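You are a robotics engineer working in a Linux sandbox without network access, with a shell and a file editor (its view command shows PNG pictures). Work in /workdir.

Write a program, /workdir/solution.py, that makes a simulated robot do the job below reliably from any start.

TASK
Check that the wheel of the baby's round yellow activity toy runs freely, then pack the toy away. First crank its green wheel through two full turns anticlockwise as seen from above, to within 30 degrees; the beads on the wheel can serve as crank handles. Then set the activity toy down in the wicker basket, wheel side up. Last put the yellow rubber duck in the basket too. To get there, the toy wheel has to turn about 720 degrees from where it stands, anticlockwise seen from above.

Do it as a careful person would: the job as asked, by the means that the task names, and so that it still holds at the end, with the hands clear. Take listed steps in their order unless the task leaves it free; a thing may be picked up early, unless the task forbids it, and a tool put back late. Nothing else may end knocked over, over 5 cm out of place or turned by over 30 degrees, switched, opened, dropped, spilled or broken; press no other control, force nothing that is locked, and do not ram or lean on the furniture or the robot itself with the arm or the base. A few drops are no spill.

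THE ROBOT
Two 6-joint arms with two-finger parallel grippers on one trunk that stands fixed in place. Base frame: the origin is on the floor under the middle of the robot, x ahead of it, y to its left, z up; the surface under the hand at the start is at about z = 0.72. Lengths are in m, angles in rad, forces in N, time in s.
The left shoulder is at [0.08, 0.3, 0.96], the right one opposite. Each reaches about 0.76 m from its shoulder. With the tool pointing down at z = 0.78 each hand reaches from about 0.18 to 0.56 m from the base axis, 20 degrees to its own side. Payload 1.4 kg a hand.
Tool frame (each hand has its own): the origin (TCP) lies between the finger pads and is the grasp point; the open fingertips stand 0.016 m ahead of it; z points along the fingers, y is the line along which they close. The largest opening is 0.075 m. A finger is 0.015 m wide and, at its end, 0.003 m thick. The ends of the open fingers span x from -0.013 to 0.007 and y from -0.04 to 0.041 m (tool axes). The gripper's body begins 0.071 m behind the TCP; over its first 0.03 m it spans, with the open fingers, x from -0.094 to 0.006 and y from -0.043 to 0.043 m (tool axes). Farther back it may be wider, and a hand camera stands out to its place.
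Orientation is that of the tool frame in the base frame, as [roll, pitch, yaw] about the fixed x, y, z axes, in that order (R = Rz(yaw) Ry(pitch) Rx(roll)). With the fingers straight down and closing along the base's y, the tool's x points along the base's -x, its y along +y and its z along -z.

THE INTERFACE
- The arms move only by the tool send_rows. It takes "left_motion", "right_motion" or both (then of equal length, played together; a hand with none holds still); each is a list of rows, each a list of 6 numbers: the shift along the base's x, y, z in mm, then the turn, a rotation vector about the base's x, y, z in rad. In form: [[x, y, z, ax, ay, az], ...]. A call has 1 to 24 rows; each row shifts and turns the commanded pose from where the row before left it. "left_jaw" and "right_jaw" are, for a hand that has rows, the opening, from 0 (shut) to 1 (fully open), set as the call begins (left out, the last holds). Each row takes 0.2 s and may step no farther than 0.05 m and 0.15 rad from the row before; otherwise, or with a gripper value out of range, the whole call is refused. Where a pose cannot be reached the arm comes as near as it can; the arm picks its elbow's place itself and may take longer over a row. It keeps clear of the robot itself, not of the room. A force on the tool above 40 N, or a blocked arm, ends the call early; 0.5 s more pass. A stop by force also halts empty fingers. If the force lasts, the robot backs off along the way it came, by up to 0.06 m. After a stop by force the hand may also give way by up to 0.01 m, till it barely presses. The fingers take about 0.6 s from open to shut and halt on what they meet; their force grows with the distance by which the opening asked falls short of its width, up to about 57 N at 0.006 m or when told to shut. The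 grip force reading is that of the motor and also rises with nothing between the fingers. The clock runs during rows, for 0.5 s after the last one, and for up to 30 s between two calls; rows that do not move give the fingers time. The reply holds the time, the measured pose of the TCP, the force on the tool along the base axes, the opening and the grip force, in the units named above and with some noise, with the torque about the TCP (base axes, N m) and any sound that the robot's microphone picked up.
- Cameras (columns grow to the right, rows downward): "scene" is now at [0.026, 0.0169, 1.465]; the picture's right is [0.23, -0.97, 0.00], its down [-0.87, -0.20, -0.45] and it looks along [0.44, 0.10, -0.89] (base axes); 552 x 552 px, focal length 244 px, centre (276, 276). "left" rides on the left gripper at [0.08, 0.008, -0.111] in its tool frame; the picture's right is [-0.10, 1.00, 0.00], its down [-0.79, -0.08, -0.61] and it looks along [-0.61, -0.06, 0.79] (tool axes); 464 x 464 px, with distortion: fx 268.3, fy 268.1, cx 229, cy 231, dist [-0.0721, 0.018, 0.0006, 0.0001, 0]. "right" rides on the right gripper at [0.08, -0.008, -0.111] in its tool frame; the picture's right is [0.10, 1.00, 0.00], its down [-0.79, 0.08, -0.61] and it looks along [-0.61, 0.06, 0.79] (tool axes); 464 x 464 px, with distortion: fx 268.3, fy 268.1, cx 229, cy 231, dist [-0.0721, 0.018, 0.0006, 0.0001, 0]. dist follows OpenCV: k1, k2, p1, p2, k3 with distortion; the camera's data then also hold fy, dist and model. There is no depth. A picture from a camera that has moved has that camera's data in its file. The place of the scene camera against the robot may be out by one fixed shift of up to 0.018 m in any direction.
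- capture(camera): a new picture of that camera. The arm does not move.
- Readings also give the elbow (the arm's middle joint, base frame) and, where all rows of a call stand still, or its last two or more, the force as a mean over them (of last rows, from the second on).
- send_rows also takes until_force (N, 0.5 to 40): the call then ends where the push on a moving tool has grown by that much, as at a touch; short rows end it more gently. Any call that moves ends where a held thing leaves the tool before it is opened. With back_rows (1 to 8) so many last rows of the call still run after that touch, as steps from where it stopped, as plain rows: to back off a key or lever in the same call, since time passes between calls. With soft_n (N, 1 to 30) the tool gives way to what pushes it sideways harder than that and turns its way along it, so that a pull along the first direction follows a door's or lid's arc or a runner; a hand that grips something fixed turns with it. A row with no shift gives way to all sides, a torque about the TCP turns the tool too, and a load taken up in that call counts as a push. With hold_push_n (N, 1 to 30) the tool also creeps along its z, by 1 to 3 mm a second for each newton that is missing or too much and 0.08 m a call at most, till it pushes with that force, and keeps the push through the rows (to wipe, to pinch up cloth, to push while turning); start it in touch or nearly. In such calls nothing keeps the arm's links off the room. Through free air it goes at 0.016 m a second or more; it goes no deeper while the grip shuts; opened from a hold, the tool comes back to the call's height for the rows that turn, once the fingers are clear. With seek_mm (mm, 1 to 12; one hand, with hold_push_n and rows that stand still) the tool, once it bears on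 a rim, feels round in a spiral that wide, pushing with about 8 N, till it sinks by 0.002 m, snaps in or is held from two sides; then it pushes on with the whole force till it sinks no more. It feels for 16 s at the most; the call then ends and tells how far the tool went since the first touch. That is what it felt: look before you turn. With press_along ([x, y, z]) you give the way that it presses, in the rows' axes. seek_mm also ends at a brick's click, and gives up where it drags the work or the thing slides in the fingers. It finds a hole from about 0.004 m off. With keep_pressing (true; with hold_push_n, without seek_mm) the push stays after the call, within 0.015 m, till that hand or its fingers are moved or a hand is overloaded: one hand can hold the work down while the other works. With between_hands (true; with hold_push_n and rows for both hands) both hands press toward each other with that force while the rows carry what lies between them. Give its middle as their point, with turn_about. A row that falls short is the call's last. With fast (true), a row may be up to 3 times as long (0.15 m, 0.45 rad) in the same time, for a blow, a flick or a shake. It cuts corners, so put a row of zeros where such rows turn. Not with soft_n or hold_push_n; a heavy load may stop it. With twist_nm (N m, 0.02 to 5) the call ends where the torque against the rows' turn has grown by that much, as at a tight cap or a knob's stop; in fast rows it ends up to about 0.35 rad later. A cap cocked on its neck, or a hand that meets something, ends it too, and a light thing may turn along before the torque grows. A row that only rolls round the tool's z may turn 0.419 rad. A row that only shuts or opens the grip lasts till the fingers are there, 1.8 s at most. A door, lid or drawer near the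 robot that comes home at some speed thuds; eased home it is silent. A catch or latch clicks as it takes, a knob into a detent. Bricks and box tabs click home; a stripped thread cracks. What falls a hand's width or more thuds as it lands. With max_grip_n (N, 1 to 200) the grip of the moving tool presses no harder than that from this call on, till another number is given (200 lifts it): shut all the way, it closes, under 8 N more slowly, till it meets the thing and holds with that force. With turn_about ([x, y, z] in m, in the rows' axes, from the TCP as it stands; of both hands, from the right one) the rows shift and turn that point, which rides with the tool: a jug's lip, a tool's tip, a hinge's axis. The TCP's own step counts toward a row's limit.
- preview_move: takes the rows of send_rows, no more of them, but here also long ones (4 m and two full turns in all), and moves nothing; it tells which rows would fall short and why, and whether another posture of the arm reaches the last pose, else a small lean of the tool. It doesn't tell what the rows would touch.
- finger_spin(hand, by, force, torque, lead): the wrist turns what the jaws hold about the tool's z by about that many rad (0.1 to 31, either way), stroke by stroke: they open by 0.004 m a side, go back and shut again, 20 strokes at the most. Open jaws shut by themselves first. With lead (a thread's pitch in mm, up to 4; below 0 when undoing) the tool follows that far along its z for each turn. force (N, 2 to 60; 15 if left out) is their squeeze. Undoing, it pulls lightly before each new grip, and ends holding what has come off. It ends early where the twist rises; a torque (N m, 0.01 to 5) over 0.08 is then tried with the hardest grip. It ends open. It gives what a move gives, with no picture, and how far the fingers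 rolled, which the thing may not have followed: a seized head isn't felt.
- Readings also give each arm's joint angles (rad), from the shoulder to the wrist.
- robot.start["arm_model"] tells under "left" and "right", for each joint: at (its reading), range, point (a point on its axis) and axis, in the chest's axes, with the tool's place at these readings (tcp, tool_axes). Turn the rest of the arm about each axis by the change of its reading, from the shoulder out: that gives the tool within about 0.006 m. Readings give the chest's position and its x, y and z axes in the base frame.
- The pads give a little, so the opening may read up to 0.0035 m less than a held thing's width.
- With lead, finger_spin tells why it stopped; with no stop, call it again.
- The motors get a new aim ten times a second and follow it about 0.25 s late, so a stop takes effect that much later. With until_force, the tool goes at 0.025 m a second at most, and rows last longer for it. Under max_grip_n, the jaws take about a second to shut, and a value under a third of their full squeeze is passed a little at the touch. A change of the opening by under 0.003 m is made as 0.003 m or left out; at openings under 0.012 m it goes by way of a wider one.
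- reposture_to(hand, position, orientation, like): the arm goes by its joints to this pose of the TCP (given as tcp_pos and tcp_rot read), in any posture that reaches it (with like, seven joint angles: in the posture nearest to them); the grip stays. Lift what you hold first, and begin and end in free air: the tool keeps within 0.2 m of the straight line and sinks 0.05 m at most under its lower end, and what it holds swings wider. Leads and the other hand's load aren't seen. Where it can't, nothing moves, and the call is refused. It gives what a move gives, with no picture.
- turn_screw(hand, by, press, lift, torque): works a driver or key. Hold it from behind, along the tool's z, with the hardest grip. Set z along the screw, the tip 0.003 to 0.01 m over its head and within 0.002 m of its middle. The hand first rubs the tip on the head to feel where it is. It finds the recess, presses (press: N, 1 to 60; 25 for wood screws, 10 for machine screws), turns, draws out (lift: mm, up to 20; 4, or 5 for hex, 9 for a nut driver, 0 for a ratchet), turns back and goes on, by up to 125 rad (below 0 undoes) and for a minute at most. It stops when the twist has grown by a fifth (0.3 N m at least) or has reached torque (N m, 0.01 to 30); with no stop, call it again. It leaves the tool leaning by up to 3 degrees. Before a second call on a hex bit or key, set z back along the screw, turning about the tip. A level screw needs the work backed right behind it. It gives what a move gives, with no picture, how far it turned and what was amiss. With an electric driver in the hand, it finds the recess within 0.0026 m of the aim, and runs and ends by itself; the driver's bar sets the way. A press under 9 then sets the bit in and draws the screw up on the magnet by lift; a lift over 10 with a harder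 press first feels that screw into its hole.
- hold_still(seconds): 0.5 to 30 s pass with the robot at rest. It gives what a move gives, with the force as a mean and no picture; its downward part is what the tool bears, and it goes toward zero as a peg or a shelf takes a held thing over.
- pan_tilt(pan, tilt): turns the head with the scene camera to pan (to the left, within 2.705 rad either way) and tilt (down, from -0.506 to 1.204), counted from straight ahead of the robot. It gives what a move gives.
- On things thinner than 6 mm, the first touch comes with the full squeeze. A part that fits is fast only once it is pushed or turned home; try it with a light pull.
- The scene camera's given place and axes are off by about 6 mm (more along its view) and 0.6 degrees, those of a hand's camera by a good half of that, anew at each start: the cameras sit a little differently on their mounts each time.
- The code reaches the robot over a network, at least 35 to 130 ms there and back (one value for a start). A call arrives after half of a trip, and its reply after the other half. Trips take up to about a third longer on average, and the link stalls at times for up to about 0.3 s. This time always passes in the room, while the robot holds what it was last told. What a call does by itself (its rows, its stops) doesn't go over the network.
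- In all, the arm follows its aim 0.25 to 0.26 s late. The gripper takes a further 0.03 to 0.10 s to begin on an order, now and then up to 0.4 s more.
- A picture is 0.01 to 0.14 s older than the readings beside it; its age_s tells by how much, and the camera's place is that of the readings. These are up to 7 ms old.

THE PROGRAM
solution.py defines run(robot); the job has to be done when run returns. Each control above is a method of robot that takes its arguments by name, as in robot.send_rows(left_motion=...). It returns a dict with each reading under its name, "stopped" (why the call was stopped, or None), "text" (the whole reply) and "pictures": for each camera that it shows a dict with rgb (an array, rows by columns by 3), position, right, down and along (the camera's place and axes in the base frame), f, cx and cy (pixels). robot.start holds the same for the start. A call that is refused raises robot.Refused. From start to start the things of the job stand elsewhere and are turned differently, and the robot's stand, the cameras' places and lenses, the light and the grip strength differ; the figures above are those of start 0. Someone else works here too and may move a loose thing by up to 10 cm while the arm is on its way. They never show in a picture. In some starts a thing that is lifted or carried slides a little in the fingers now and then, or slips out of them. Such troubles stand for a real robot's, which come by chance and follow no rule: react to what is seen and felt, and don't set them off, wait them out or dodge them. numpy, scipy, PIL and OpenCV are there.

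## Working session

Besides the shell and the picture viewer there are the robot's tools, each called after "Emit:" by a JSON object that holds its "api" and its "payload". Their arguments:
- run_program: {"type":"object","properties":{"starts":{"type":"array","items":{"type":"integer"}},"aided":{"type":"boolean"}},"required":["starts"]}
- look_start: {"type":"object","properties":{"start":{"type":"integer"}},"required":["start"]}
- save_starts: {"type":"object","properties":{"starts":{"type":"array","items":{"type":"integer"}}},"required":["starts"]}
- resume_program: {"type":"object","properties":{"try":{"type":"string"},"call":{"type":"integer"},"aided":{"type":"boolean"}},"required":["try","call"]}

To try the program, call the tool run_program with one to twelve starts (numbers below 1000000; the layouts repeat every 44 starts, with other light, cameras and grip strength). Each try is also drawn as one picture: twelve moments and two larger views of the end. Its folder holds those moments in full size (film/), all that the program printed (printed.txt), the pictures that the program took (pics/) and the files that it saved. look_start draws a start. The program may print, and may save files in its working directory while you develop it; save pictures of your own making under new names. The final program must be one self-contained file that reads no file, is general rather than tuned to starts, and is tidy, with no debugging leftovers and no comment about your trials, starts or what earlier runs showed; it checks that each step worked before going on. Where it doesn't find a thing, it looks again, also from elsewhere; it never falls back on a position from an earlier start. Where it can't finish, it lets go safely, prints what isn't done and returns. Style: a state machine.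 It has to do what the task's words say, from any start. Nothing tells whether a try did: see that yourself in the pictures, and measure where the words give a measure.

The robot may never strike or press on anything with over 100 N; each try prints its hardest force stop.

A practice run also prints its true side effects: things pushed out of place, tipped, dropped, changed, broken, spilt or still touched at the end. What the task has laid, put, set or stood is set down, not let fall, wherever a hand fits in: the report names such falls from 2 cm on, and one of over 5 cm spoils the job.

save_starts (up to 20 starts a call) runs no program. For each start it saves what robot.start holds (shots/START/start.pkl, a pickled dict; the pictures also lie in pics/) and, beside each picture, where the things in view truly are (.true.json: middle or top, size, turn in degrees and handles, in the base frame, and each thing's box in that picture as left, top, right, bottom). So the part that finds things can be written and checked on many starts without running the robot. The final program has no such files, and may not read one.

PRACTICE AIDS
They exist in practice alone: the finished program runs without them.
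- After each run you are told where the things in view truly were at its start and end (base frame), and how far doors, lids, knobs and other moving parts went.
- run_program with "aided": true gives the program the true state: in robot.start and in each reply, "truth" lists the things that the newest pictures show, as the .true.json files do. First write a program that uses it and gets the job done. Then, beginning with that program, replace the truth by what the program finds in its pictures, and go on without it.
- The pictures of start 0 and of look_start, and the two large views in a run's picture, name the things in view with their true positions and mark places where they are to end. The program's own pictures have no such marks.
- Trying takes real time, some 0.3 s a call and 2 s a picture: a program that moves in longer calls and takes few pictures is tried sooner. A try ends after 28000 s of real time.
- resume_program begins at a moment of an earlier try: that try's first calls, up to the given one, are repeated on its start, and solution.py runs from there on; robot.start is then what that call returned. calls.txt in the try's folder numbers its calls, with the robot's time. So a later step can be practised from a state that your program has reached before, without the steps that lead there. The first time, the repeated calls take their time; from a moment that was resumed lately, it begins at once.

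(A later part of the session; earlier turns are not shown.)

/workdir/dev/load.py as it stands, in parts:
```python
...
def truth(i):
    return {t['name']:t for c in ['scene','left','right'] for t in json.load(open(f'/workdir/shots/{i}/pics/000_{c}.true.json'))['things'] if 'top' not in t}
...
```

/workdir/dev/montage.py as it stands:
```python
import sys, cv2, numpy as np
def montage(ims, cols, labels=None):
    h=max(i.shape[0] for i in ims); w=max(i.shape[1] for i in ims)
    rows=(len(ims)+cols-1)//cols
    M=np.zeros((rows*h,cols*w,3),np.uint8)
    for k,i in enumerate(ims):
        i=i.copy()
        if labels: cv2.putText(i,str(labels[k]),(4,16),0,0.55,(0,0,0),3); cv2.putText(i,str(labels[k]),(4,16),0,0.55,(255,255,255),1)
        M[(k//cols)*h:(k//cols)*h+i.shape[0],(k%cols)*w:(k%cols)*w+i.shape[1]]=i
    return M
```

```bash
cd /workdir && cat src/30_toy.py dev/load.py dev/xlib.py dev/sheet.py dev/duckba.py
```

```text
# ---------------------------------------------------------------- seeing the toy

def slab_outline(eye, centre, radius, half_height, squareness, flatness, count):
    """The outline, seen from `eye`, of a rounded slab (a superellipsoid)."""
    ring = circle(count)
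    ring /= (abs(ring) ** squareness).sum(1, keepdims=True) ** (1 / squareness)
    side = np.stack([np.cos(np.linspace(-1.5, 1.5, 161)), np.sin(np.linspace(-1.5, 1.5, 161))], 1)
    side /= (abs(side) ** flatness).sum(1, keepdims=True) ** (1 / flatness)
    sight = (eye - centre) / [radius, radius, half_height]
    across = np.sign(ring) * abs(ring) ** (squareness - 1) @ sight[:2]
    facing = np.outer(across, side[:, 0] ** (flatness - 1))
    facing += sight[2] * np.sign(side[:, 1]) * abs(side[:, 1]) ** (flatness - 1)
    rim = side[np.argmax(facing > 1, 1)]
    return centre + np.c_[ring * rim[:, :1] * radius, rim[:, 1] * half_height]


def ball_outline(eye, centre, radius, count):
    sight = unit(eye - centre)
    first = unit(np.cross([0.0, 1.0, 0.0], sight))
    return centre + radius * circle(count) @ [first, np.cross(sight, first)]


def bead_centres(dial):
    """The red, the blue and the white bead in the toy's frame, for wheel angles of any shape."""
    angles = np.add.outer(dial, np.arange(3) * 2 * np.pi / 3)
    return np.stack([BEAD_CIRCLE * np.cos(angles), BEAD_CIRCLE * np.sin(angles), np.full_like(angles, BEAD_Z)], -1)


def toy_outlines(eye, dial):
    """Outlines of the toy's parts: (name, points, points a little further on, colour mix that falls outward)."""
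    loops = [("body", slab_outline(eye, np.array([0, 0.002, 0.0165]), 0.0863, 0.0165, 2.48, 3.8, 90), (0.5, 0.5, -1)),
             ("wheel", slab_outline(eye, WHEEL_CENTRE, 0.0283, 0.0054, 2, 3, 48), (-1, 1, 0))]
    loops += [("key", slab_outline(eye, key, KEY_RADIUS, 0.004, 2, 3, 20), (1, -1, 0)) for key in KEYS]
    loops += [("bead", ball_outline(eye, bead, 0.0057, 12), mix)
              for bead, mix in zip(bead_centres(dial), ((1, -1, 0), (0, -1, 1), (0.5, 0, 0.5)))]
    parts = [(name, loop, loop + 0.01 * (np.roll(loop, -1, 0) - np.roll(loop, 1, 0)), mix) for name, loop, mix in loops]
    for a, b in zip(LABEL, np.roll(LABEL, -1, 0)):
        row = a + np.outer(np.linspace(0.1, 0.9, 12), b - a)
        parts.append(("label", row, row + 0.01 * (b - a), (0, 0, 1)))
    return parts


def match_toy(view, centre, axes):
    """The best turn of the toy and of its wheel about a wheel centre: (score, pose, dial)."""
    colours, angles = view.colours, np.radians(np.arange(0, 360, 4))
    spot = np.c_[np.r_[[[0, 0]], circle(6)], np.zeros(7)]
    turns = axes @ yawed(angles)

    def share(colour, points):
        placed = centre + np.einsum("aij,pj->api", turns, points - WHEEL_CENTRE)
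        return sample(colours[colour], view.project(placed)).mean(1)

    keys = np.concatenate([key + 0.006 * spot for key in KEYS])
    label = LABEL.mean(0) + (LABEL - LABEL.mean(0)) * 0.8
    label = np.r_[label, (label + np.roll(label, 1, 0)) / 2]
    score = share("red", keys) + 0.3 * (share("pale", label) - share("yellow", label))
    best = np.argmax(score + 0.3 * (np.roll(score, 1) + np.roll(score, -1)))
    pose = Pose(centre - turns[best] @ WHEEL_CENTRE, turns[best])
    pixels = view.project(pose.apply(bead_centres(angles)[:, :, None] + 0.003 * spot))
    beads = sum(weight * sample(colours[colour], pixels[:, k]).mean(1)
                for k, (colour, weight) in enumerate((("red", 1), ("blue", 1), ("pale", 0.4))))
    beads = beads + np.roll(beads, 1) + np.roll(beads, -1)
    return score[best] + beads.max() / 7, pose, angles[beads.argmax()]


def refine_toy(view, pose, dial):
    """Fit the toy's outlines to the picture; a Sighting, or None if they do not agree with it."""
    size = view.focal[0] / np.linalg.norm(pose.p - view.pose.p) / 1000
    brightest = view.rgb.max(-1)
    for reach in (max(3, 7 * size), max(2.5, 4 * size), 3, 2):
        names, points, edges, normals, clear = [], [], [], [], []
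        for name, part, ahead, mix in toy_outlines(pose.local(view.pose.p), dial):
            pixels = view.project(pose.apply(part))
            normal = outward(pixels, view.project(pose.apply(ahead)))
            edge, found = find_edges(view, view.rgb @ np.float32(mix), pixels, normal,
                                     reach if name in ("body", "wheel", "key") else min(reach, 3 * size + 1), 22)
            outside = sample(brightest, edge + 2.5 * normal)
            found &= outside > (0.3 if name == "bead" else 0.45) * sample(brightest, edge - 2.5 * normal)
            names += [name] * len(part)
            points.append(part), edges.append(edge), normals.append(normal), clear.append(found)
        names, points, edges, normals, clear = [np.array(names)] + [np.concatenate(a) for a in (points, edges, normals, clear)]
        if clear.sum() < 40:
            return None
        points, on_wheel = points[clear], (names == "bead")[clear, None]

        def moved(x):
            return pose * Pose(x[:3], turn(x[3:6]))

        def project(x):
            return view.project(moved(x).apply(np.where(on_wheel, points @ yawed(x[6]).T, points)))

        x, miss, _ = fit_edges(project, edges[clear], normals[clear], [0.02] * 3 + [0.1, 0.1, 0.3, 0.3], reach / 4)
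        pose, dial = moved(x), dial + x[6]
    fitting = np.zeros(len(names), bool)
    fitting[clear] = abs(miss) < 1.0
    shares = {name: fitting[names == name].mean() for name in ("body", "wheel", "key", "bead", "label")}
    if shares["wheel"] < 0.4 or shares["bead"] < 0.3 or shares["key"] + shares["label"] < 0.5:
        return None
    return Sighting(pose, np.mean(list(shares.values())), wrap(dial))


def see_toy(view, underside):
    """The toy's pose and wheel angle in a hand camera's picture, its underside being near that height."""
    wheels = cv2.morphologyEx(view.colours["green"], cv2.MORPH_CLOSE, np.ones((5, 5), np.uint8))
    for blob in blobs(wheels, 150)[:6]:
        hull = cv2.convexHull(blob)[:, 0]
        middle = (hull.min(0) + hull.max(0)) / 2
        around = middle + (hull - middle) * 1.25
        if sample(view.colours["yellow"], around).mean() < 0.25:
            continue
        rays = view.rays(hull)
        distance = 2 * WHEEL_RADIUS / np.linalg.norm(rays[:, None] - rays, axis=-1).max()
        centres = [view.on_level(middle, underside + WHEEL_CENTRE[2]), view.pose.p + distance * view.rays(middle)]
        leans = [np.eye(3)] + [turn([*way, 0]) for way in np.r_[0.35 * circle(6), 0.7 * circle(10)]]
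        level = [match_toy(view, centre, leans[0]) for centre in centres]
        for guesses in (level, (match_toy(view, centres[1], lean) for lean in leans[1:])):
            ranked = sorted(guesses, key=lambda guess: -guess[0])[:3]
            fits = []
            for _, pose, dial in ranked:
                fits += filter(None, [refine_toy(view, pose, dial)])
                if fits and fits[-1].quality > 0.65:
                    break
            if fits:
                return max(fits, key=lambda fit: fit.quality)
    return None


import sys,pickle,time,json,glob,os; sys.path.insert(0,'/workdir/dev')
for f in sorted(glob.glob('/workdir/src/*.py')): exec(compile(open(f).read(),f,'exec'))
from montage import montage
np.set_printoptions(precision=4,suppress=True,linewidth=170)
def rpose(r,h): return Pose(r[h+'_tcp_pos'],Rotation.from_euler('xyz',r[h+'_tcp_rot']).as_matrix())
def truth(i):
    return {t['name']:t for c in ['scene','left','right'] for t in json.load(open(f'/workdir/shots/{i}/pics/000_{c}.true.json'))['things'] if 'top' not in t}
def dots(view,pts,z=2,col=(255,0,255),im=None):
    if im is None: im=cv2.resize(np.clip(view.rgb[...,::-1],0,255).astype(np.uint8),None,fx=z,fy=z,interpolation=cv2.INTER_CUBIC)
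    for p in pts:
        if abs(p).max()<5000: cv2.circle(im,tuple(int(v) for v in (p+.5)*z),1 if z<3 else 2,col,-1)
    return im
import pickle
np.set_printoptions(precision=4,suppress=True,linewidth=170)
class X:
    def __init__(s,robot):
        s.r=robot; s.last=robot.start; s.log=[('start',{},robot.start)]; s.truth={}
        s.aim={h:s.pose(h) for h in ('left','right')}; s.note(robot.start)
        s.tic={h:View(robot.start['pictures'][h]).given.inverse()*s.pose(h) for h in s.aim}; s.shift={h:np.zeros(3) for h in s.aim}
    def note(s,r):
        for t in r.get('truth',[]) or []:
            if 'top' not in t: s.truth[t['name']]=t
    def pose(s,h): return Pose(s.last[h+'_tcp_pos'],Rotation.from_euler('xyz',s.last[h+'_tcp_rot']).as_matrix())
    def call(s,name,tag='',**k):
        r=getattr(s.r,name)(**k); s.log.append((name+':'+tag,k,r)); s.note(r)
        if 'left_tcp_pos' in r: s.last=r
        return r
    def move(s,h,T,step=0.03,rstep=0.1,still=0,tag='',**k):
        A=s.aim[h]; d=T.p-A.p; w=rotvec(T.R@A.R.T)
        n=max(1,int(np.ceil(max(np.linalg.norm(d)/step,np.linalg.norm(w)/rstep))))
        rows=[list(d/n*1000)+list(w/n)]*n+[[0]*6]*still
        if 'jaw' in k: k[h+'_jaw']=k.pop('jaw')
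        for i in range(0,len(rows),24):
            r=s.call('send_rows',tag,**{h+'_motion':[[float(x) for x in row] for row in rows[i:i+24]]},**k)
            if r['stopped']: break
        s.aim[h]=T; m=s.pose(h)
        print(f'{tag:8s}','t',r['time_s'],'err',((m.p-T.p)*1000).round(1),'rot',np.degrees(rotvec(m.R@T.R.T)).round(1),'F',r[h+'_ft_force'],'gap',r[h+'_finger_gap'],r[h+'_finger_force'],r['stopped'],{k:v for k,v in r.items() if k not in s.log[1][2] and k not in s.log[0][2]})
        return r
    def look(s,h,z=0.72,cal=False):
        pic=s.call('capture',camera=h)['pictures'][h]
        if cal:
            sh=camera_shift(View(pic),s.tic[h],s.last[h+'_finger_gap']); print('shift',sh)
            if sh is not None: s.shift[h]=sh
        v=View(pic,s.shift[h]); t=see_toy(v,z); tool=v.given*s.tic[h]
        w=s.truth['toy wheel']; b=s.truth['baby activity toy']
        if t is None: print('   no toy'); return None,tool
        tips=t.pose.local(tool.apply([[0,.03,.016],[0,-.03,.016]]))[:,2]-TOY_TOP
        print('   wheel in tool',(tool.local(t.pose.apply(WHEEL_CENTRE))*1000).round(1),'axis',np.degrees(-tool.R.T@t.pose.R[:,2])[:2].round(1),'tips',(tips*1000).round(1),'dial %.1f q %.2f'%(np.degrees(t.dial),t.quality),'| true',w['now'],b['centre'],b['yaw'],b['tilt'],s.truth.get('left toy key',{}).get('now'),s.truth.get('right toy key',{}).get('now'))
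        return t,tool
    def save(s): pickle.dump([(a,b,{k:v for k,v in c.items()}) for a,b,c in s.log],open('log.pkl','wb'))
def grip_pose(t,yaw,h):
    R=turn(np.cross(UP,t.pose.R[:,2]))@tool_axes(yaw,0.)
    return Pose(t.pose.apply([0,0,TOY_TOP+h])-R@[-.002,0,.016],R)
import sys,glob; sys.path.insert(0,'dev')
from montage import *
d,pat=sys.argv[1],sys.argv[2]; a=int(sys.argv[3]) if len(sys.argv)>3 else 0; n=int(sys.argv[4]) if len(sys.argv)>4 else 12
cols=int(sys.argv[5]) if len(sys.argv)>5 else 4; sc=float(sys.argv[6]) if len(sys.argv)>6 else 1
f=sorted(glob.glob(f'{d}/pics/*{pat}.png')); print(len(f)); f=f[a:][:n]
cv2.imwrite(sys.argv[7] if len(sys.argv)>7 else 'view/m0.png',montage([cv2.resize(cv2.imread(x),None,fx=sc,fy=sc,interpolation=cv2.INTER_AREA) for x in f],cols,[x.split('/')[-1] for x in f]))
exec(open('/workdir/dev/load.py').read())
from scipy.optimize import least_squares
import scipy.sparse as sp
V=[]
def add(pic,st,t,gap=.075):
    tic=View(st['pictures']['right']).given.inverse()*rpose(st,'right'); sh=camera_shift(View(pic),tic,gap)
    v=View(pic,sh if sh is not None else np.zeros(3)); P=Pose([*t['centre'][:2],.72],yawed(np.radians(t['yaw'])))
    m=cv2.morphologyEx(np.maximum(v.colours['yellow'],v.colours['red']),cv2.MORPH_CLOSE,np.ones((5,5))); c=v.project(P.apply([0,0,.032]))
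    b=min(blobs(m,300),key=lambda b:np.linalg.norm(b.mean(0)-c)); P.p+=v.on_level(b.mean(0),.752)-P.apply([0,0,.032])
    V.append([v,P,P.R.copy()])
for s in (17,15):
    log=pickle.load(open(f'runs/004_start{s}/log.pkl','rb'))
    for tag,k,r in [l for l in log if 'right' in l[2].get('pictures',{})][-9:]: add(r['pictures']['right'],log[0][2],truth(s)['rubber duck'])
for s in (0,2,6,7,10,12):
    d=pickle.load(open(f'shots/{s}/start.pkl','rb')); add(d['pictures']['right'],d,truth(s)['rubber duck'])
log=pickle.load(open(f'runs/004_start16/log.pkl','rb')); add([l for l in log if 'right' in l[2].get('pictures',{})][-9][2]['pictures']['right'],log[0][2],truth(16)['rubber duck'])
# head, body, rump, wing, beak: centre, radii
D=np.array([[.014,0,.055,.02,.02,.02],[-.002,0,.023,.037,.031,.023],[-.022,0,.028,.021,.026,.02],[-.002,.028,.028,.018,.006,.011],[.033,0,.051,.010,.012,.005]])
def full(D): return np.r_[D,D[3:4]*[1,-1,1,1,1,1]]
def outl(D,eye,n=36):
    o=[];keep=[]
    for k,e in enumerate(D):
        s=(eye-e[:3])/e[3:]; d=np.linalg.norm(s); u=unit(np.cross([0.02,1,0.01],s)); w=np.cross(s/d,u)
        o.append(e[:3]+e[3:]*(s/d**2+np.sqrt(1-1/d**2)*circle(n)@[u,w]))
    o=np.array(o); keep=np.ones(o.shape[:2],bool)
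    for k,e in enumerate(D):
        s=(eye-e[:3])/e[3:]; r=unit((o-eye)/e[3:]); m=np.linalg.norm(np.cross(s,r),axis=-1); hid=m<1.0; hid[k]=False; keep&=~hid
    return o,keep
for it,reach in enumerate((8,6,4,3,3)):
    Es=[]
    for v,P,_ in V:
        o,keep=outl(full(D),P.local(v.pose.p)); uv=v.project(P.apply(o)); N=outward(np.roll(uv,1,1),np.roll(uv,-1,1))
        e,ok=find_edges(v,v.rgb@np.float32([.7,.3,-1]),uv[keep],N[keep],reach,30); k2=keep.copy(); k2[keep]=ok; Es.append((e[ok],N[k2],k2))
    free=np.ones_like(D,bool); free[[0,1,2,4],1]=False; nf=free.sum()
    def f(x):
        Q=D.copy(); Q[free]+=x[:nf]; y=x[nf:].reshape(-1,6); o=[]
        for (v,P,R0),yy,(e,N,k) in zip(V,y,Es):
            P2=P*Pose(yy[:3],turn(yy[3:])); uv=v.project(P2.apply(outl(full(Q),P2.local(v.pose.p))[0][k]))
            o.append(np.r_[((uv-e)*N).sum(1),rotvec(P2.R@R0.T)/.03,(P2.p[2]-.72)/.006])
        o.append(np.r_[np.array([Q[0,2]+Q[0,5]-.075,Q[4,0]+Q[4,3]-.043,Q[2,0]-Q[2,3]+.043,Q[3,1]+Q[3,4]-.034])*8000,(Q[1,2]-Q[1,5])*500,x[:nf]*300])
        return np.concatenate(o)
    cnt=[len(e[0])+4 for e in Es]; J=np.zeros((sum(cnt)+5+nf,nf+6*len(V)),int); J[:,:nf]=1
    for k in range(len(V)): J[sum(cnt[:k]):sum(cnt[:k+1]),nf+6*k:nf+6*k+6]=1
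    s=least_squares(f,np.zeros(J.shape[1]),loss='soft_l1',f_scale=1,x_scale='jac',jac_sparsity=J,max_nfev=15)
    D[free]+=s.x[:nf]
    for v,y in zip(V,s.x[nf:].reshape(-1,6)): v[1]=v[1]*Pose(y[:3],turn(y[3:]))
    print(np.median(abs(s.fun)))
print(D.round(4).tolist()); print(np.array([v[1].p for v in V]))
ims=[]
for v,P,_ in V:
    o,keep=outl(full(D),P.local(v.pose.p)); uv=v.project(P.apply(o[keep])); c=(uv.mean(0)*2).astype(int).clip(160,768); ims.append(dots(v,uv)[c[1]-160:c[1]+160,c[0]-160:c[0]+160])
cv2.imwrite('view/m0.png',montage(ims,5))
```

```bash
cd /workdir && cat dev/kin.py dev/e3.py dev/montage.py && python3 - <<'E'
exec(open('dev/load.py').read())
ims=[cv2.imread(f'shots/{i}/pics/000_scene.png') for i in (0,1,2,3,4,5,9,12,14)]
cv2.imwrite('view/m0.png',montage(ims,3))
d=pickle.load(open('shots/0/start.pkl','rb'))
print(d.keys()); print(d['arm_model'])
print(json.load(open('shots/0/pics/000_scene.true.json')))
E
```

```text
import numpy as np, pickle
from scipy.spatial.transform import Rotation as Rot
def fk(m,q):
    R=np.eye(3); t=np.zeros(3)
    for a,p,q0,qi in zip(m['axis'],m['point'],m['at'],q):
        a=np.array(a); 
        if not a.any(): continue
        Ri=Rot.from_rotvec(a/np.linalg.norm(a)*(qi-q0)).as_matrix(); p=np.array(p)
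        t=t+R@(p-Ri@p); R=R@Ri
    return R@np.array(m['tcp'])+t+[0,0,0.9598], R@np.array(m['tool_axes']).T
if __name__=='__main__':
    np.set_printoptions(precision=4,suppress=True)
    for s in (0,12,9):
        d=pickle.load(open(f'shots/{s}/start.pkl','rb'))
        for h in ('left','right'):
            m=d['arm_model'][h]; P=np.array(m['point'])
            print(s,h,m['at'],d[h+'_tcp_pos'],d[h+'_tcp_rot'],d['chest position'])
            print('  L',np.linalg.norm(P[3]-P[1]),np.linalg.norm(P[4]-P[3]))
            q=[0,0.5,0,1.6,np.pi/2-1.6+0.5+0.6,np.pi/2,0]
            p,R=fk(m,q); print('  ',p,R.ravel())
            print('  ',np.array(m['tool_axes']).ravel(), Rot.from_euler('xyz',d[h+'_tcp_rot']).as_matrix().ravel())
    d=pickle.load(open(f'shots/12/start.pkl','rb')); print(d['arm_model'])
def cyl(h,az,r,z,yaw=0.,tilt=0.):
    b=np.array([.06,.3 if h=='left' else -.3,0]); return Pose(b+[r*np.cos(az),r*np.sin(az),z],tool_axes(az+yaw,tilt))
def run(robot):
    x=X(robot)
    def snap(h): x.call('capture',camera=h)
    try:
        for h in ('left','right'): x.move(h,cyl(h,0,.27,1.0),tag='up'); snap(h)
        x.move('left',cyl('left',1.2,.27,1.0),tag='park'); x.move('right',cyl('right',-1.2,.27,1.0),tag='park'); snap('scene')
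        for p in (-1.3,1.3):
            x.call('pan_tilt',pan=p,tilt=.9); snap('scene')
        x.call('pan_tilt',pan=0.1,tilt=1.0); snap('scene')
        b=np.array(x.truth['wicker basket']['centre']); az=np.arctan2(b[1]-.3,b[0]-.06); r=np.hypot(b[1]-.3,b[0]-.06)
        h='left'
        for rr,z,yaw in ((.22,1.02,0),(.3,1.0,0),(r,.95,0),(r,.95,1.),(r,.95,-1.),(r,.88,-1.2),(r,.80,-1.2)):
            x.move(h,cyl(h,az,rr,z,yaw),tag='basket'); snap(h)
        x.move(h,cyl(h,az,r,.95,-1.2),tag='basket')
        x.move(h,Pose([.3,.17,1.0],tool_axes(-1.3,.5)),tag='see')
        x.move('right',cyl('right',0,.27,1.0),tag='unpark')
        x.move('right',Pose([.33,-.06,.93],tool_axes(0,0.)),tag='show'); snap('left'); snap('scene')
        x.move('right',Pose([.33,-.06,.93],tool_axes(1.5,0.)),tag='show'); snap('left'); snap('scene')
        x.move('left',cyl('left',0,.27,1.0),tag='park');x.move('left',cyl('left',1.2,.27,1.0),tag='park')
        d=np.array(x.truth['rubber duck']['centre']); h='right'; az=np.arctan2(d[1]+.3,d[0]-.06); r=np.hypot(d[1]+.3,d[0]-.06)
        x.move(h,cyl(h,az,r-.1,.9,0,.3),tag='duck'); snap(h)
        for back,z,yaw,tilt in ((.04,.85,0,.4),(.0,.83,0,.5),(0.0,.83,.8,.5),(0.0,.83,1.3,.5),(0.0,.83,-.8,.5),(0.0,.83,-1.3,.5),(.06,.83,0,.9),(.03,.82,0,.3)):
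            x.move(h,Pose([d[0]-back*np.cos(az),d[1]-back*np.sin(az),z],tool_axes(az+yaw,tilt)),tag='duck'); snap(h)
    finally: x.save()
import sys, cv2, numpy as np
def montage(ims, cols, labels=None):
    h=max(i.shape[0] for i in ims); w=max(i.shape[1] for i in ims)
    rows=(len(ims)+cols-1)//cols
    M=np.zeros((rows*h,cols*w,3),np.uint8)
    for k,i in enumerate(ims):
        i=i.copy()
        if labels: cv2.putText(i,str(labels[k]),(4,16),0,0.55,(0,0,0),3); cv2.putText(i,str(labels[k]),(4,16),0,0.55,(255,255,255),1)
        M[(k//cols)*h:(k//cols)*h+i.shape[0],(k%cols)*w:(k%cols)*w+i.shape[1]]=i
    return M
dict_keys(['stopped', 'text', 'time_s', 'left_tcp_pos', 'left_tcp_rot', 'left_ft_force', 'left_wrist_torque', 'left_finger_gap', 'left_finger_force', 'left_joint angles', 'left_elbow', 'right_tcp_pos', 'right_tcp_rot', 'right_ft_force', 'right_wrist_torque', 'right_finger_gap', 'right_finger_force', 'right_joint angles', 'right_elbow', 'chest position', 'chest axes', 'head pan, tilt', 'pictures', 'arm_model'])
{'left': {'at': [0.00209, 0.46618, 0.0, 1.62926, 1.04458, 1.57586, -0.00471], 'range': [[-2.58309, 3.01942], [-1.53589, 2.05949], [0.0, 0.0], [0.03491, 3.05433], [-1.53589, 1.53589], [0.03491, 3.10669], [-2.05949, 2.05949]], 'point': [[0.06, 0.3, -0.0409], [0.08, 0.2999, 0.0], [0.08, 0.2999, 0.0], [0.1986, 0.2997, 0.2358], [0.4408, 0.2992, 0.1651], [0.4804, 0.2991, 0.0911], [0.4409, 0.2994, 0.0558]], 'axis': [[0.0, 0.0, -1.0], [0.002, 1.0, 0.0], [0.0, 0.0, 0.0], [0.002, 1.0, 0.0], [0.002, 1.0, 0.0], [1.0, -0.002, 0.0017], [-0.0018, -0.0051, 1.0]], 'slides': [False, False, False, False, False, False, False], 'tcp': [0.3972, 0.3004, -0.0753], 'tool_axes': [[-1.0, 0.0068, -0.0017], [0.0068, 1.0, 0.0051], [0.0018, 0.0051, -1.0]]}, 'right': {'at': [0.00576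, 0.46408, 0.0, 1.62577, 1.04598, 1.57708, -0.00454], 'range': [[-2.58309, 3.01942], [-1.53589, 2.05949], [0.0, 0.0], [0.03491, 3.05433], [-1.53589, 1.53589], [0.03491, 3.10669], [-2.05949, 2.05949]], 'point': [[0.06, -0.3, -0.0409], [0.08, -0.2999, 0.0], [0.08, -0.2999, 0.0], [0.1982, -0.2992, 0.2361], [0.4407, -0.2978, 0.1666], [0.4806, -0.2976, 0.0929], [0.4413, -0.298, 0.0573]], 'axis': [[0.0, 0.0, 1.0], [-0.0057, 1.0, 0.0], [0.0, 0.0, 0.0], [-0.0057, 1.0, 0.0], [-0.0057, 1.0, 0.0], [-1.0, -0.0057, -0.0057], [0.0058, -0.0063, -1.0]], 'slides': [False, False, False, False, False, False, False], 'tcp': [0.3981, -0.2993, -0.0739], 'tool_axes': [[-0.9999, -0.0103, -0.0057], [-0.0103, 0.9999, -0.0063], [0.0058, -0.0063, -1.0]]}}
{'time_s': 0.0, 'things': [{'name': 'toy wheel', 'centre': [0.562, -0.077, 0.759], 'moves': 'turns', 'axis': [0.0, 0.0, 1.0], 'pivot': [0.562, -0.077, 0.754], 'now': 0.0, 'shut_open': [0.0, 180.0], 'box': [331, 233, 348, 247]}, {'name': 'baby activity toy', 'centre': [0.561, -0.079, 0.736], 'size': [0.175, 0.175, 0.033], 'yaw': 154.0, 'tilt': 0, 'foot_top_z': [0.72, 0.753], 'box': [312, 222, 365, 268]}, {'name': 'wicker basket', 'top': [0.361, 0.223, 0.728], 'size': [0.302, 0.192], 'yaw': 10.0}, {'name': 'rubber duck', 'centre': [0.572, -0.269, 0.758], 'size': [0.086, 0.068, 0.075], 'yaw': 16.0, 'tilt': 0, 'foot_top_z': [0.72, 0.795], 'box': [383, 235, 406, 261]}, {'name': 'wicker basket', 'centre': [0.361, 0.223, 0.785], 'size': [0.36, 0.25, 0.13], 'yaw': 10.0, 'tilt': 0, 'foot_top_z': [0.72, 0.85], 'box': [183, 211, 281, 326]}, {'name': 'toy car', 'centre': [0.35, -0.42, 0.751], 'size': [0.125, 0.062, 0.062], 'yaw': -90.0, 'tilt': 0, 'foot_top_z': [0.72, 0.782], 'box': [422, 307, 467, 335]}, {'name': 'right toy key', 'centre': [0.537, -0.025, 0.754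], 'moves': 'slides', 'axis': [0.0, 0.0, -1.0], 'now': -0.0, 'shut_open': [0.0, 0.003], 'box': [320, 241, 327, 247]}, {'name': 'screwdriver', 'centre': [0.718, 0.351, 0.733], 'size': [0.027, 0.027, 0.172], 'yaw': 42.0, 'tilt': 90, 'foot_top_z': [0.72, 0.747], 'box': [226, 186, 255, 197]}, {'name': 'left toy key', 'centre': [0.618, -0.065, 0.754], 'moves': 'slides', 'axis': [0.0, 0.0, -1.0], 'now': -0.0, 'shut_open': [0.0, 0.003]}, {'name': 'screwdriver', 'centre': [0.68, -0.568, 0.731], 'size': [0.026, 0.026, 0.198], 'yaw': 84.0, 'tilt': 91, 'foot_top_z': [0.717, 0.746], 'box': [474, 229, 485, 267]}, {'name': 'loose right pink cabinet door', 'centre': [0.692, 0.627, 0.855], 'size': [0.233, 0.061, 0.307], 'yaw': 132.0, 'tilt': 81, 'foot_top_z': [0.796, 0.914], 'handles': [[0.635, 0.482, 0.901]], 'box': [151, 171, 191, 195]}]}
```

View /workdir/view/m0.png

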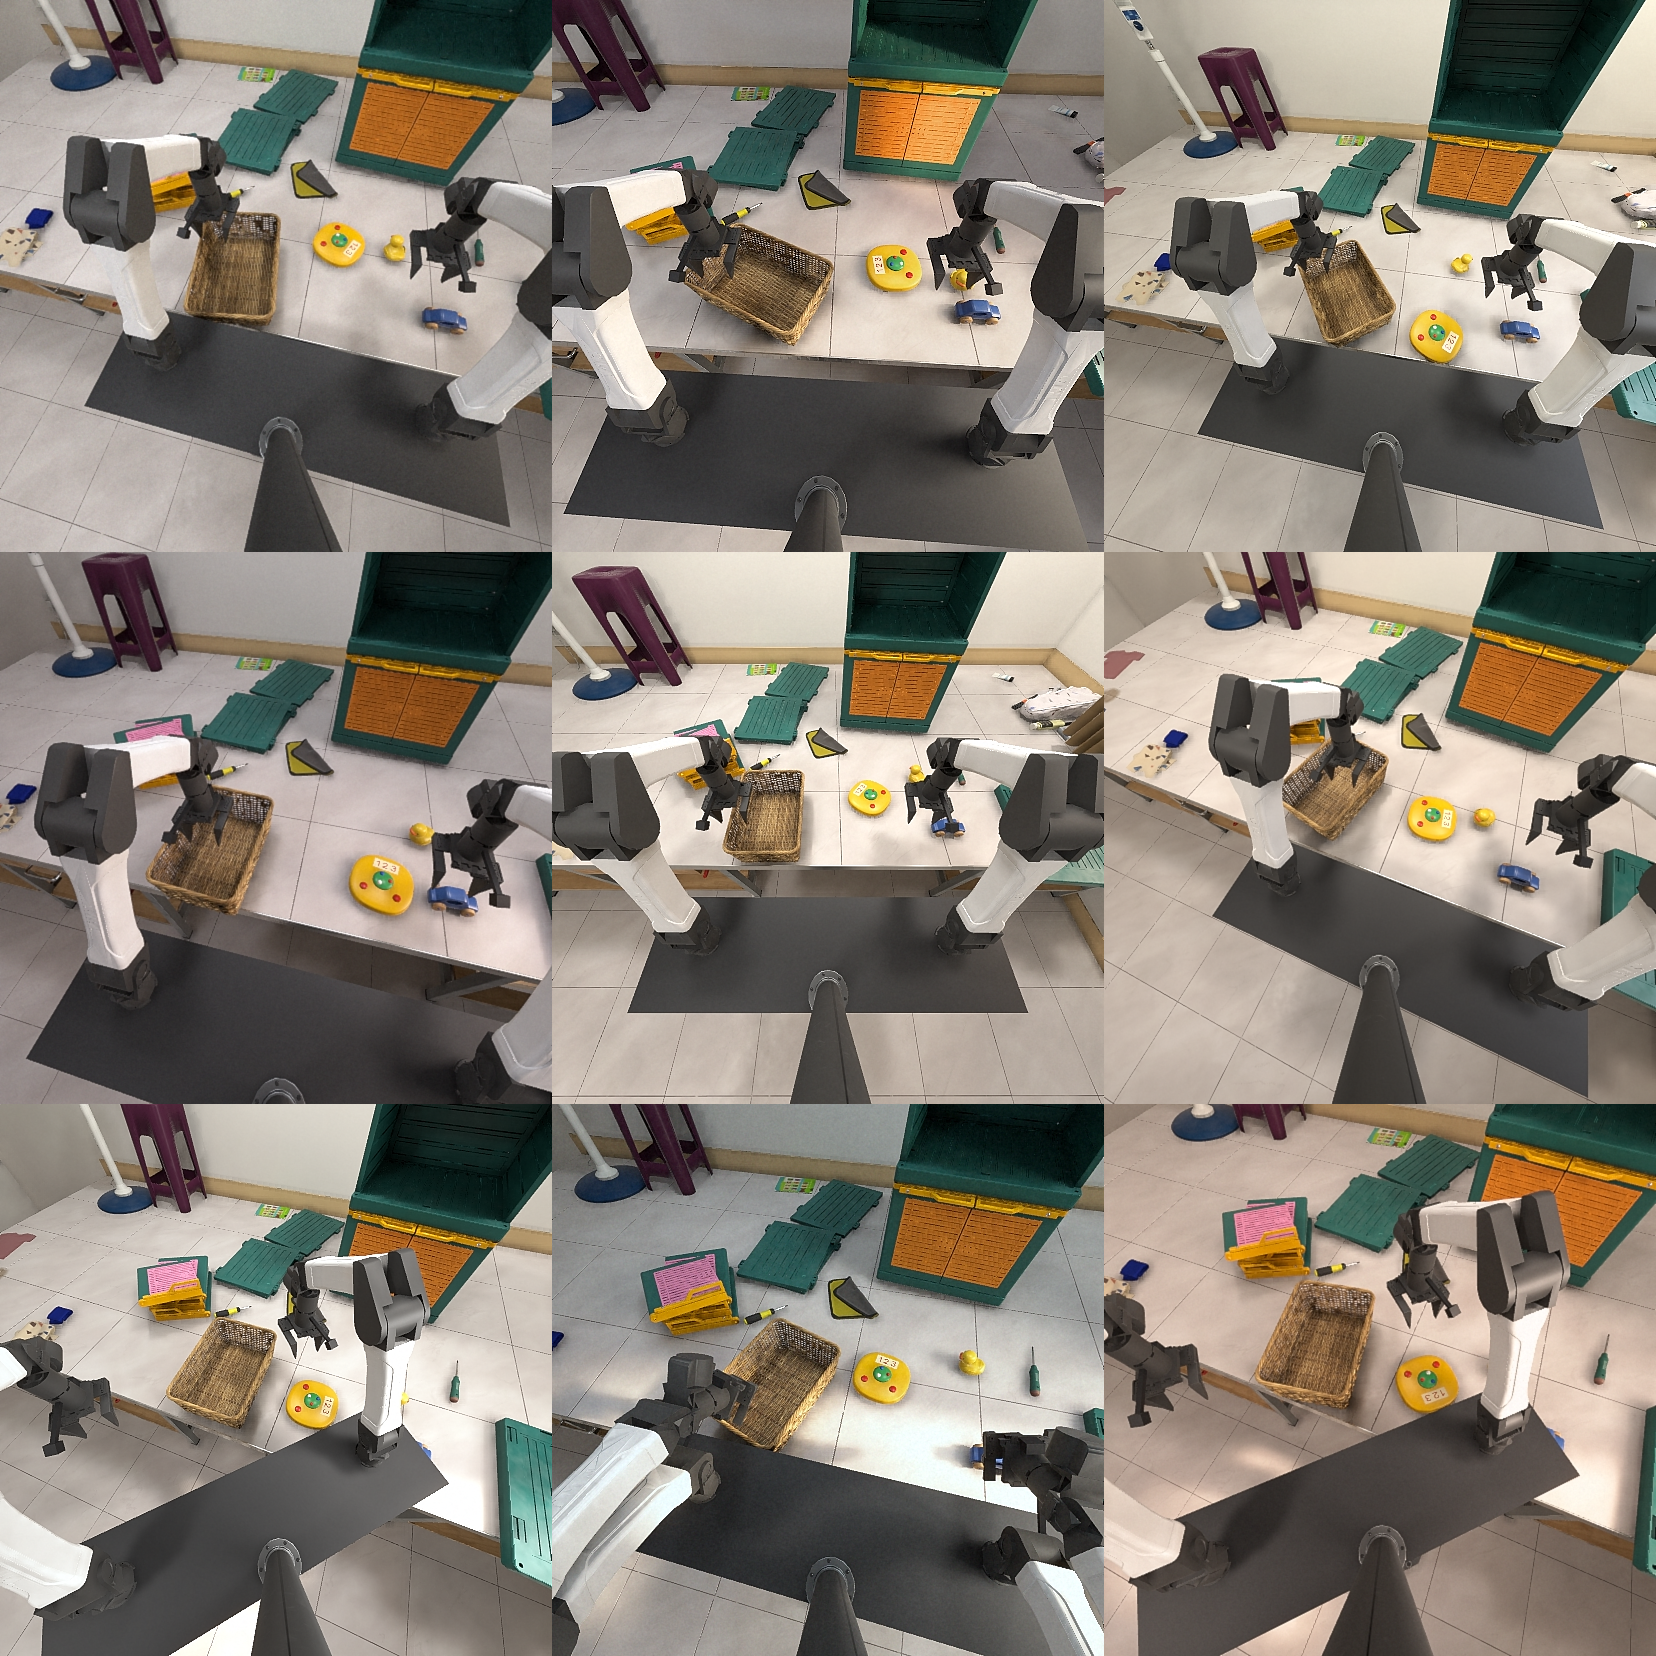

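```bash
cd /workdir && cat dev/e2.py | head -80; python3 - <<'E'
exec(open('dev/load.py').read())
for i in range(20):
    t=truth(i); d=pickle.load(open(f'shots/{i}/start.pkl','rb'))
    print(i,*[(n[:6],t[n]['centre'][:2],t[n]['yaw']) if n in t else None for n in ('baby activity toy','wicker basket','rubber duck','toy car')],d['head pan, tilt'])
ims=[]
for s in (15,16,17):
    log=pickle.load(open(f'runs/004_start{s}/log.pkl','rb'))
    L=[l[2]['pictures']['left']['rgb'] for l in log[1:] if 'left' in l[2].get('pictures',{})]
    ims+=[np.asarray(x)[...,::-1].astype(np.uint8) for x in L[1:5]]
cv2.imwrite('view/m0.png',montage(ims,4))
E
```

```text
import pickle
np.set_printoptions(precision=4,suppress=True,linewidth=170)
class X:
    def __init__(s,robot):
        s.r=robot; s.last=robot.start; s.log=[('start',{},robot.start)]; s.truth={}
        s.aim={h:s.pose(h) for h in ('left','right')}; s.note(robot.start)
        s.tic={h:View(robot.start['pictures'][h]).given.inverse()*s.pose(h) for h in s.aim}; s.shift={h:np.zeros(3) for h in s.aim}
    def note(s,r):
        for t in r.get('truth',[]) or []:
            if 'top' not in t: s.truth[t['name']]=t
    def pose(s,h): return Pose(s.last[h+'_tcp_pos'],Rotation.from_euler('xyz',s.last[h+'_tcp_rot']).as_matrix())
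    def call(s,name,tag='',**k):
        r=getattr(s.r,name)(**k); s.log.append((name+':'+tag,k,r)); s.note(r)
        if 'left_tcp_pos' in r: s.last=r
        return r
    def move(s,h,T,step=0.03,rstep=0.1,still=0,tag='',**k):
        A=s.aim[h]; d=T.p-A.p; w=rotvec(T.R@A.R.T)
        n=max(1,int(np.ceil(max(np.linalg.norm(d)/step,np.linalg.norm(w)/rstep))))
        rows=[list(d/n*1000)+list(w/n)]*n+[[0]*6]*still
        if 'jaw' in k: k[h+'_jaw']=k.pop('jaw')
        for i in range(0,len(rows),24):
            r=s.call('send_rows',tag,**{h+'_motion':[[float(x) for x in row] for row in rows[i:i+24]]},**k)
            if r['stopped']: break
        s.aim[h]=T; m=s.pose(h)
        print(f'{tag:8s}','t',r['time_s'],'err',((m.p-T.p)*1000).round(1),'rot',np.degrees(rotvec(m.R@T.R.T)).round(1),'F',r[h+'_ft_force'],'gap',r[h+'_finger_gap'],r[h+'_finger_force'],r['stopped'],{k:v for k,v in r.items() if k not in s.log[1][2] and k not in s.log[0][2]})
        return r
    def look(s,h,z=0.72,cal=False):
        pic=s.call('capture',camera=h)['pictures'][h]
        if cal:
            sh=camera_shift(View(pic),s.tic[h],s.last[h+'_finger_gap']); print('shift',sh)
            if sh is not None: s.shift[h]=sh
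        v=View(pic,s.shift[h]); t=see_toy(v,z); tool=v.given*s.tic[h]
        w=s.truth['toy wheel']; b=s.truth['baby activity toy']
        if t is None: print('   no toy'); return None,tool
        tips=t.pose.local(tool.apply([[0,.03,.016],[0,-.03,.016]]))[:,2]-TOY_TOP
        print('   wheel in tool',(tool.local(t.pose.apply(WHEEL_CENTRE))*1000).round(1),'axis',np.degrees(-tool.R.T@t.pose.R[:,2])[:2].round(1),'tips',(tips*1000).round(1),'dial %.1f q %.2f'%(np.degrees(t.dial),t.quality),'| true',w['now'],b['centre'],b['yaw'],b['tilt'],s.truth.get('left toy key',{}).get('now'),s.truth.get('right toy key',{}).get('now'))
        return t,tool
    def save(s): pickle.dump([(a,b,{k:v for k,v in c.items()}) for a,b,c in s.log],open('log.pkl','wb'))
def grip_pose(t,yaw,h):
    R=turn(np.cross(UP,t.pose.R[:,2]))@tool_axes(yaw,0.)
    return Pose(t.pose.apply([0,0,TOY_TOP+h])-R@[-.002,0,.016],R)
def run(robot):
    x=X(robot); h='right'
    try:
        w=np.array(x.truth['toy wheel']['centre']); az=np.arctan2(w[1]+0.3,w[0]-0.06)
        x.move(h,Pose([w[0],w[1],0.84],tool_axes(az-1.5,0.)),tag='above')
        t,tool=x.look(h,cal=True)
        for k in range(2):
            x.move(h,grip_pose(t,az-1.5,.02),tag='hover'); t,tool=x.look(h)
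            G=grip_pose(t,az-1.5,-.005); d=x.aim[h].p-tool.p; d[2]=0
            x.move(h,G.shifted(d),step=.008,tag='down'); t,tool=x.look(h)
            x.move(h,x.aim[h],still=2,jaw=0,tag='close'); t,tool=x.look(h)
            c=t.pose.apply(WHEEL_CENTRE); A=x.aim[h].shifted([0,0,.004])
            for j in (1,2,3):
                x.move(h,A.turned(t.pose.R[:,2]*j,c+x.aim[h].p*0),tag='turn',rstep=.14); x.look(h)
            x.move(h,x.aim[h],still=2,jaw=1,tag='open'); t,tool=x.look(h)
            x.move(h,x.aim[h].shifted([0,0,.025]),tag='up'); t,tool=x.look(h)
            if k==0: x.move(h,grip_pose(t,az,.02),tag='back',rstep=.14)
        x.move(h,grip_pose(t,az,.02),tag='hover'); t,tool=x.look(h)
        G=grip_pose(t,az,-.008); d=x.aim[h].p-tool.p; d[2]=0
        x.move(h,G.shifted(d),step=.008,tag='down'); t,tool=x.look(h)
        x.move(h,x.aim[h],still=2,jaw=0,tag='close'); t,tool=x.look(h)
        A=x.aim[h]
        x.move(h,A.shifted([0,0,.03]),step=.008,tag='lift'); x.look(h,.74)
        x.move(h,A.shifted([0,0,.03]).turned(UP*1.,A.p),tag='yaw'); x.look(h,.74)
        x.move(h,A.shifted([0,0,.03]).turned(UP*-.5,A.p),tag='yaw',rstep=.03); x.look(h,.74)
        x.move(h,A.shifted([0,0,.15]).turned(UP*-.5,A.p),tag='high'); x.look(h,.86)
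        B=x.aim[h]
        x.move(h,B.turned([0,-.4,0],B.p),tag='tilt'); x.look(h,.86)
        x.move(h,B.turned([.4,0,0],B.p),tag='tilt'); x.look(h,.86)
        x.move(h,B,tag='level'); x.look(h,.86)
        x.move(h,B.shifted([0,0,-.12]),tag='low'); x.look(h,.74)
        x.move(h,B.shifted([0,0,-.17]),tag='touch',step=.005,until_force=6); x.look(h,.72)
        x.aim[h]=x.pose(h)
        x.move(h,x.aim[h],still=2,tag='rest'); x.look(h,.72)
        x.move(h,x.aim[h],still=2,jaw=1,tag='open'); t,tool=x.look(h)
        x.move(h,x.aim[h].shifted([0,0,.05]),tag='up'); t,tool=x.look(h)
    finally: x.save()
0 ('baby a', [0.561, -0.079], 154.0) ('wicker', [0.361, 0.223], 10.0) ('rubber', [0.572, -0.269], 16.0) ('toy ca', [0.35, -0.42], -90.0) [0.23, 1.098]
1 ('baby a', [0.549, -0.19], 6.0) ('wicker', [0.435, 0.203], 66.0) ('rubber', [0.504, -0.396], 144.0) ('toy ca', [0.4, -0.42], -90.0) [0.058, 1.002]
2 ('baby a', [0.291, -0.134], 154.0) ('wicker', [0.382, 0.208], -144.0) ('rubber', [0.608, -0.23], -52.0) ('toy ca', [0.35, -0.42], -90.0) [0.162, 0.988]
3 ('baby a', [0.461, -0.182], -101.0) ('wicker', [0.443, 0.291], -3.0) ('rubber', [0.656, -0.298], 116.0) ('toy ca', [0.45, -0.37], -90.0) [0.236, 0.908]
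4 ('baby a', [0.604, -0.178], -37.0) ('wicker', [0.474, 0.214], -180.0) ('rubber', [0.716, -0.399], 37.0) ('toy ca', [0.45, -0.47], -90.0) [0.005, 1.051]
5 ('baby a', [0.46, -0.005], -173.0) ('wicker', [0.428, 0.356], 167.0) ('rubber', [0.522, -0.175], 139.0) ('toy ca', [0.35, -0.32], -90.0) [0.386, 1.131]
6 ('baby a', [0.382, -0.165], 76.0) ('wicker', [0.414, 0.199], -98.0) ('rubber', [0.586, -0.264], 21.0) ('toy ca', [0.35, -0.42], -90.0) [0.154, 1.021]
7 ('baby a', [0.392, -0.043], -5.0) ('wicker', [0.388, 0.225], -178.0) ('rubber', [0.58, -0.268], 2.0) ('toy ca', [0.3, -0.32], -90.0) [0.265, 1.107]
8 ('baby a', [0.427, -0.075], 104.0) ('wicker', [0.482, 0.285], 0.0) ('rubber', [0.667, -0.264], -102.0) ('toy ca', [0.45, -0.37], -90.0) [0.22, 0.944]
9 ('baby a', [0.285, -0.282], 134.0) ('wicker', [0.494, -0.062], -44.0) ('rubber', [0.172, -0.528], -112.0) ('toy ca', [0.021, -0.474], -135.0) [-0.44, 1.028]
10 ('baby a', [0.404, -0.125], -177.0) ('wicker', [0.411, 0.3], 149.0) ('rubber', [0.654, -0.227], -158.0) ('toy ca', [0.4, -0.32], -90.0) [0.26, 1.121]
11 ('baby a', [0.415, -0.103], 0.0) ('wicker', [0.408, 0.239], -14.0) ('rubber', [0.692, -0.289], -158.0) ('toy ca', [0.4, -0.42], -90.0) [0.239, 1.169]
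12 ('baby a', [0.49, -0.044], -101.0) ('wicker', [0.363, 0.252], -19.0) ('rubber', [0.595, -0.313], 82.0) ('toy ca', [0.3, -0.37], -90.0) [0.218, 1.049]
13 ('baby a', [0.43, -0.177], 46.0) ('wicker', [0.406, 0.168], 4.0) ('rubber', [0.693, -0.262], -151.0) ('toy ca', [0.4, -0.42], -90.0) [0.215, 1.114]
14 ('baby a', [0.281, -0.276], 88.0) ('wicker', [0.49, -0.037], 145.0) None ('toy ca', [0.021, -0.474], -135.0) [-0.396, 1.115]
15 ('baby a', [0.494, -0.074], 179.0) ('wicker', [0.435, 0.271], -174.0) ('rubber', [0.489, -0.336], 139.0) ('toy ca', [0.35, -0.37], -90.0) [0.117, 0.944]
16 ('baby a', [0.356, -0.152], -129.0) ('wicker', [0.464, 0.229], -85.0) ('rubber', [0.561, -0.212], 28.0) ('toy ca', [0.35, -0.42], -90.0) [0.113, 1.189]
17 ('baby a', [0.411, 0.02], 92.0) ('wicker', [0.444, 0.272], 173.0) ('rubber', [0.452, -0.166], -122.0) ('toy ca', [0.35, -0.37], -90.0) [0.3, 1.159]
18 ('baby a', [0.264, -0.134], 32.0) ('wicker', [0.433, 0.2], -80.0) ('rubber', [0.559, -0.3], 73.0) ('toy ca', [0.3, -0.42], -90.0) [0.133, 1.129]
19 ('baby a', [0.388, -0.058], 71.0) ('wicker', [0.451, 0.269], 10.0) ('rubber', [0.678, -0.233], -167.0) ('toy ca', [0.4, -0.32], -90.0) [0.297, 1.026]
```

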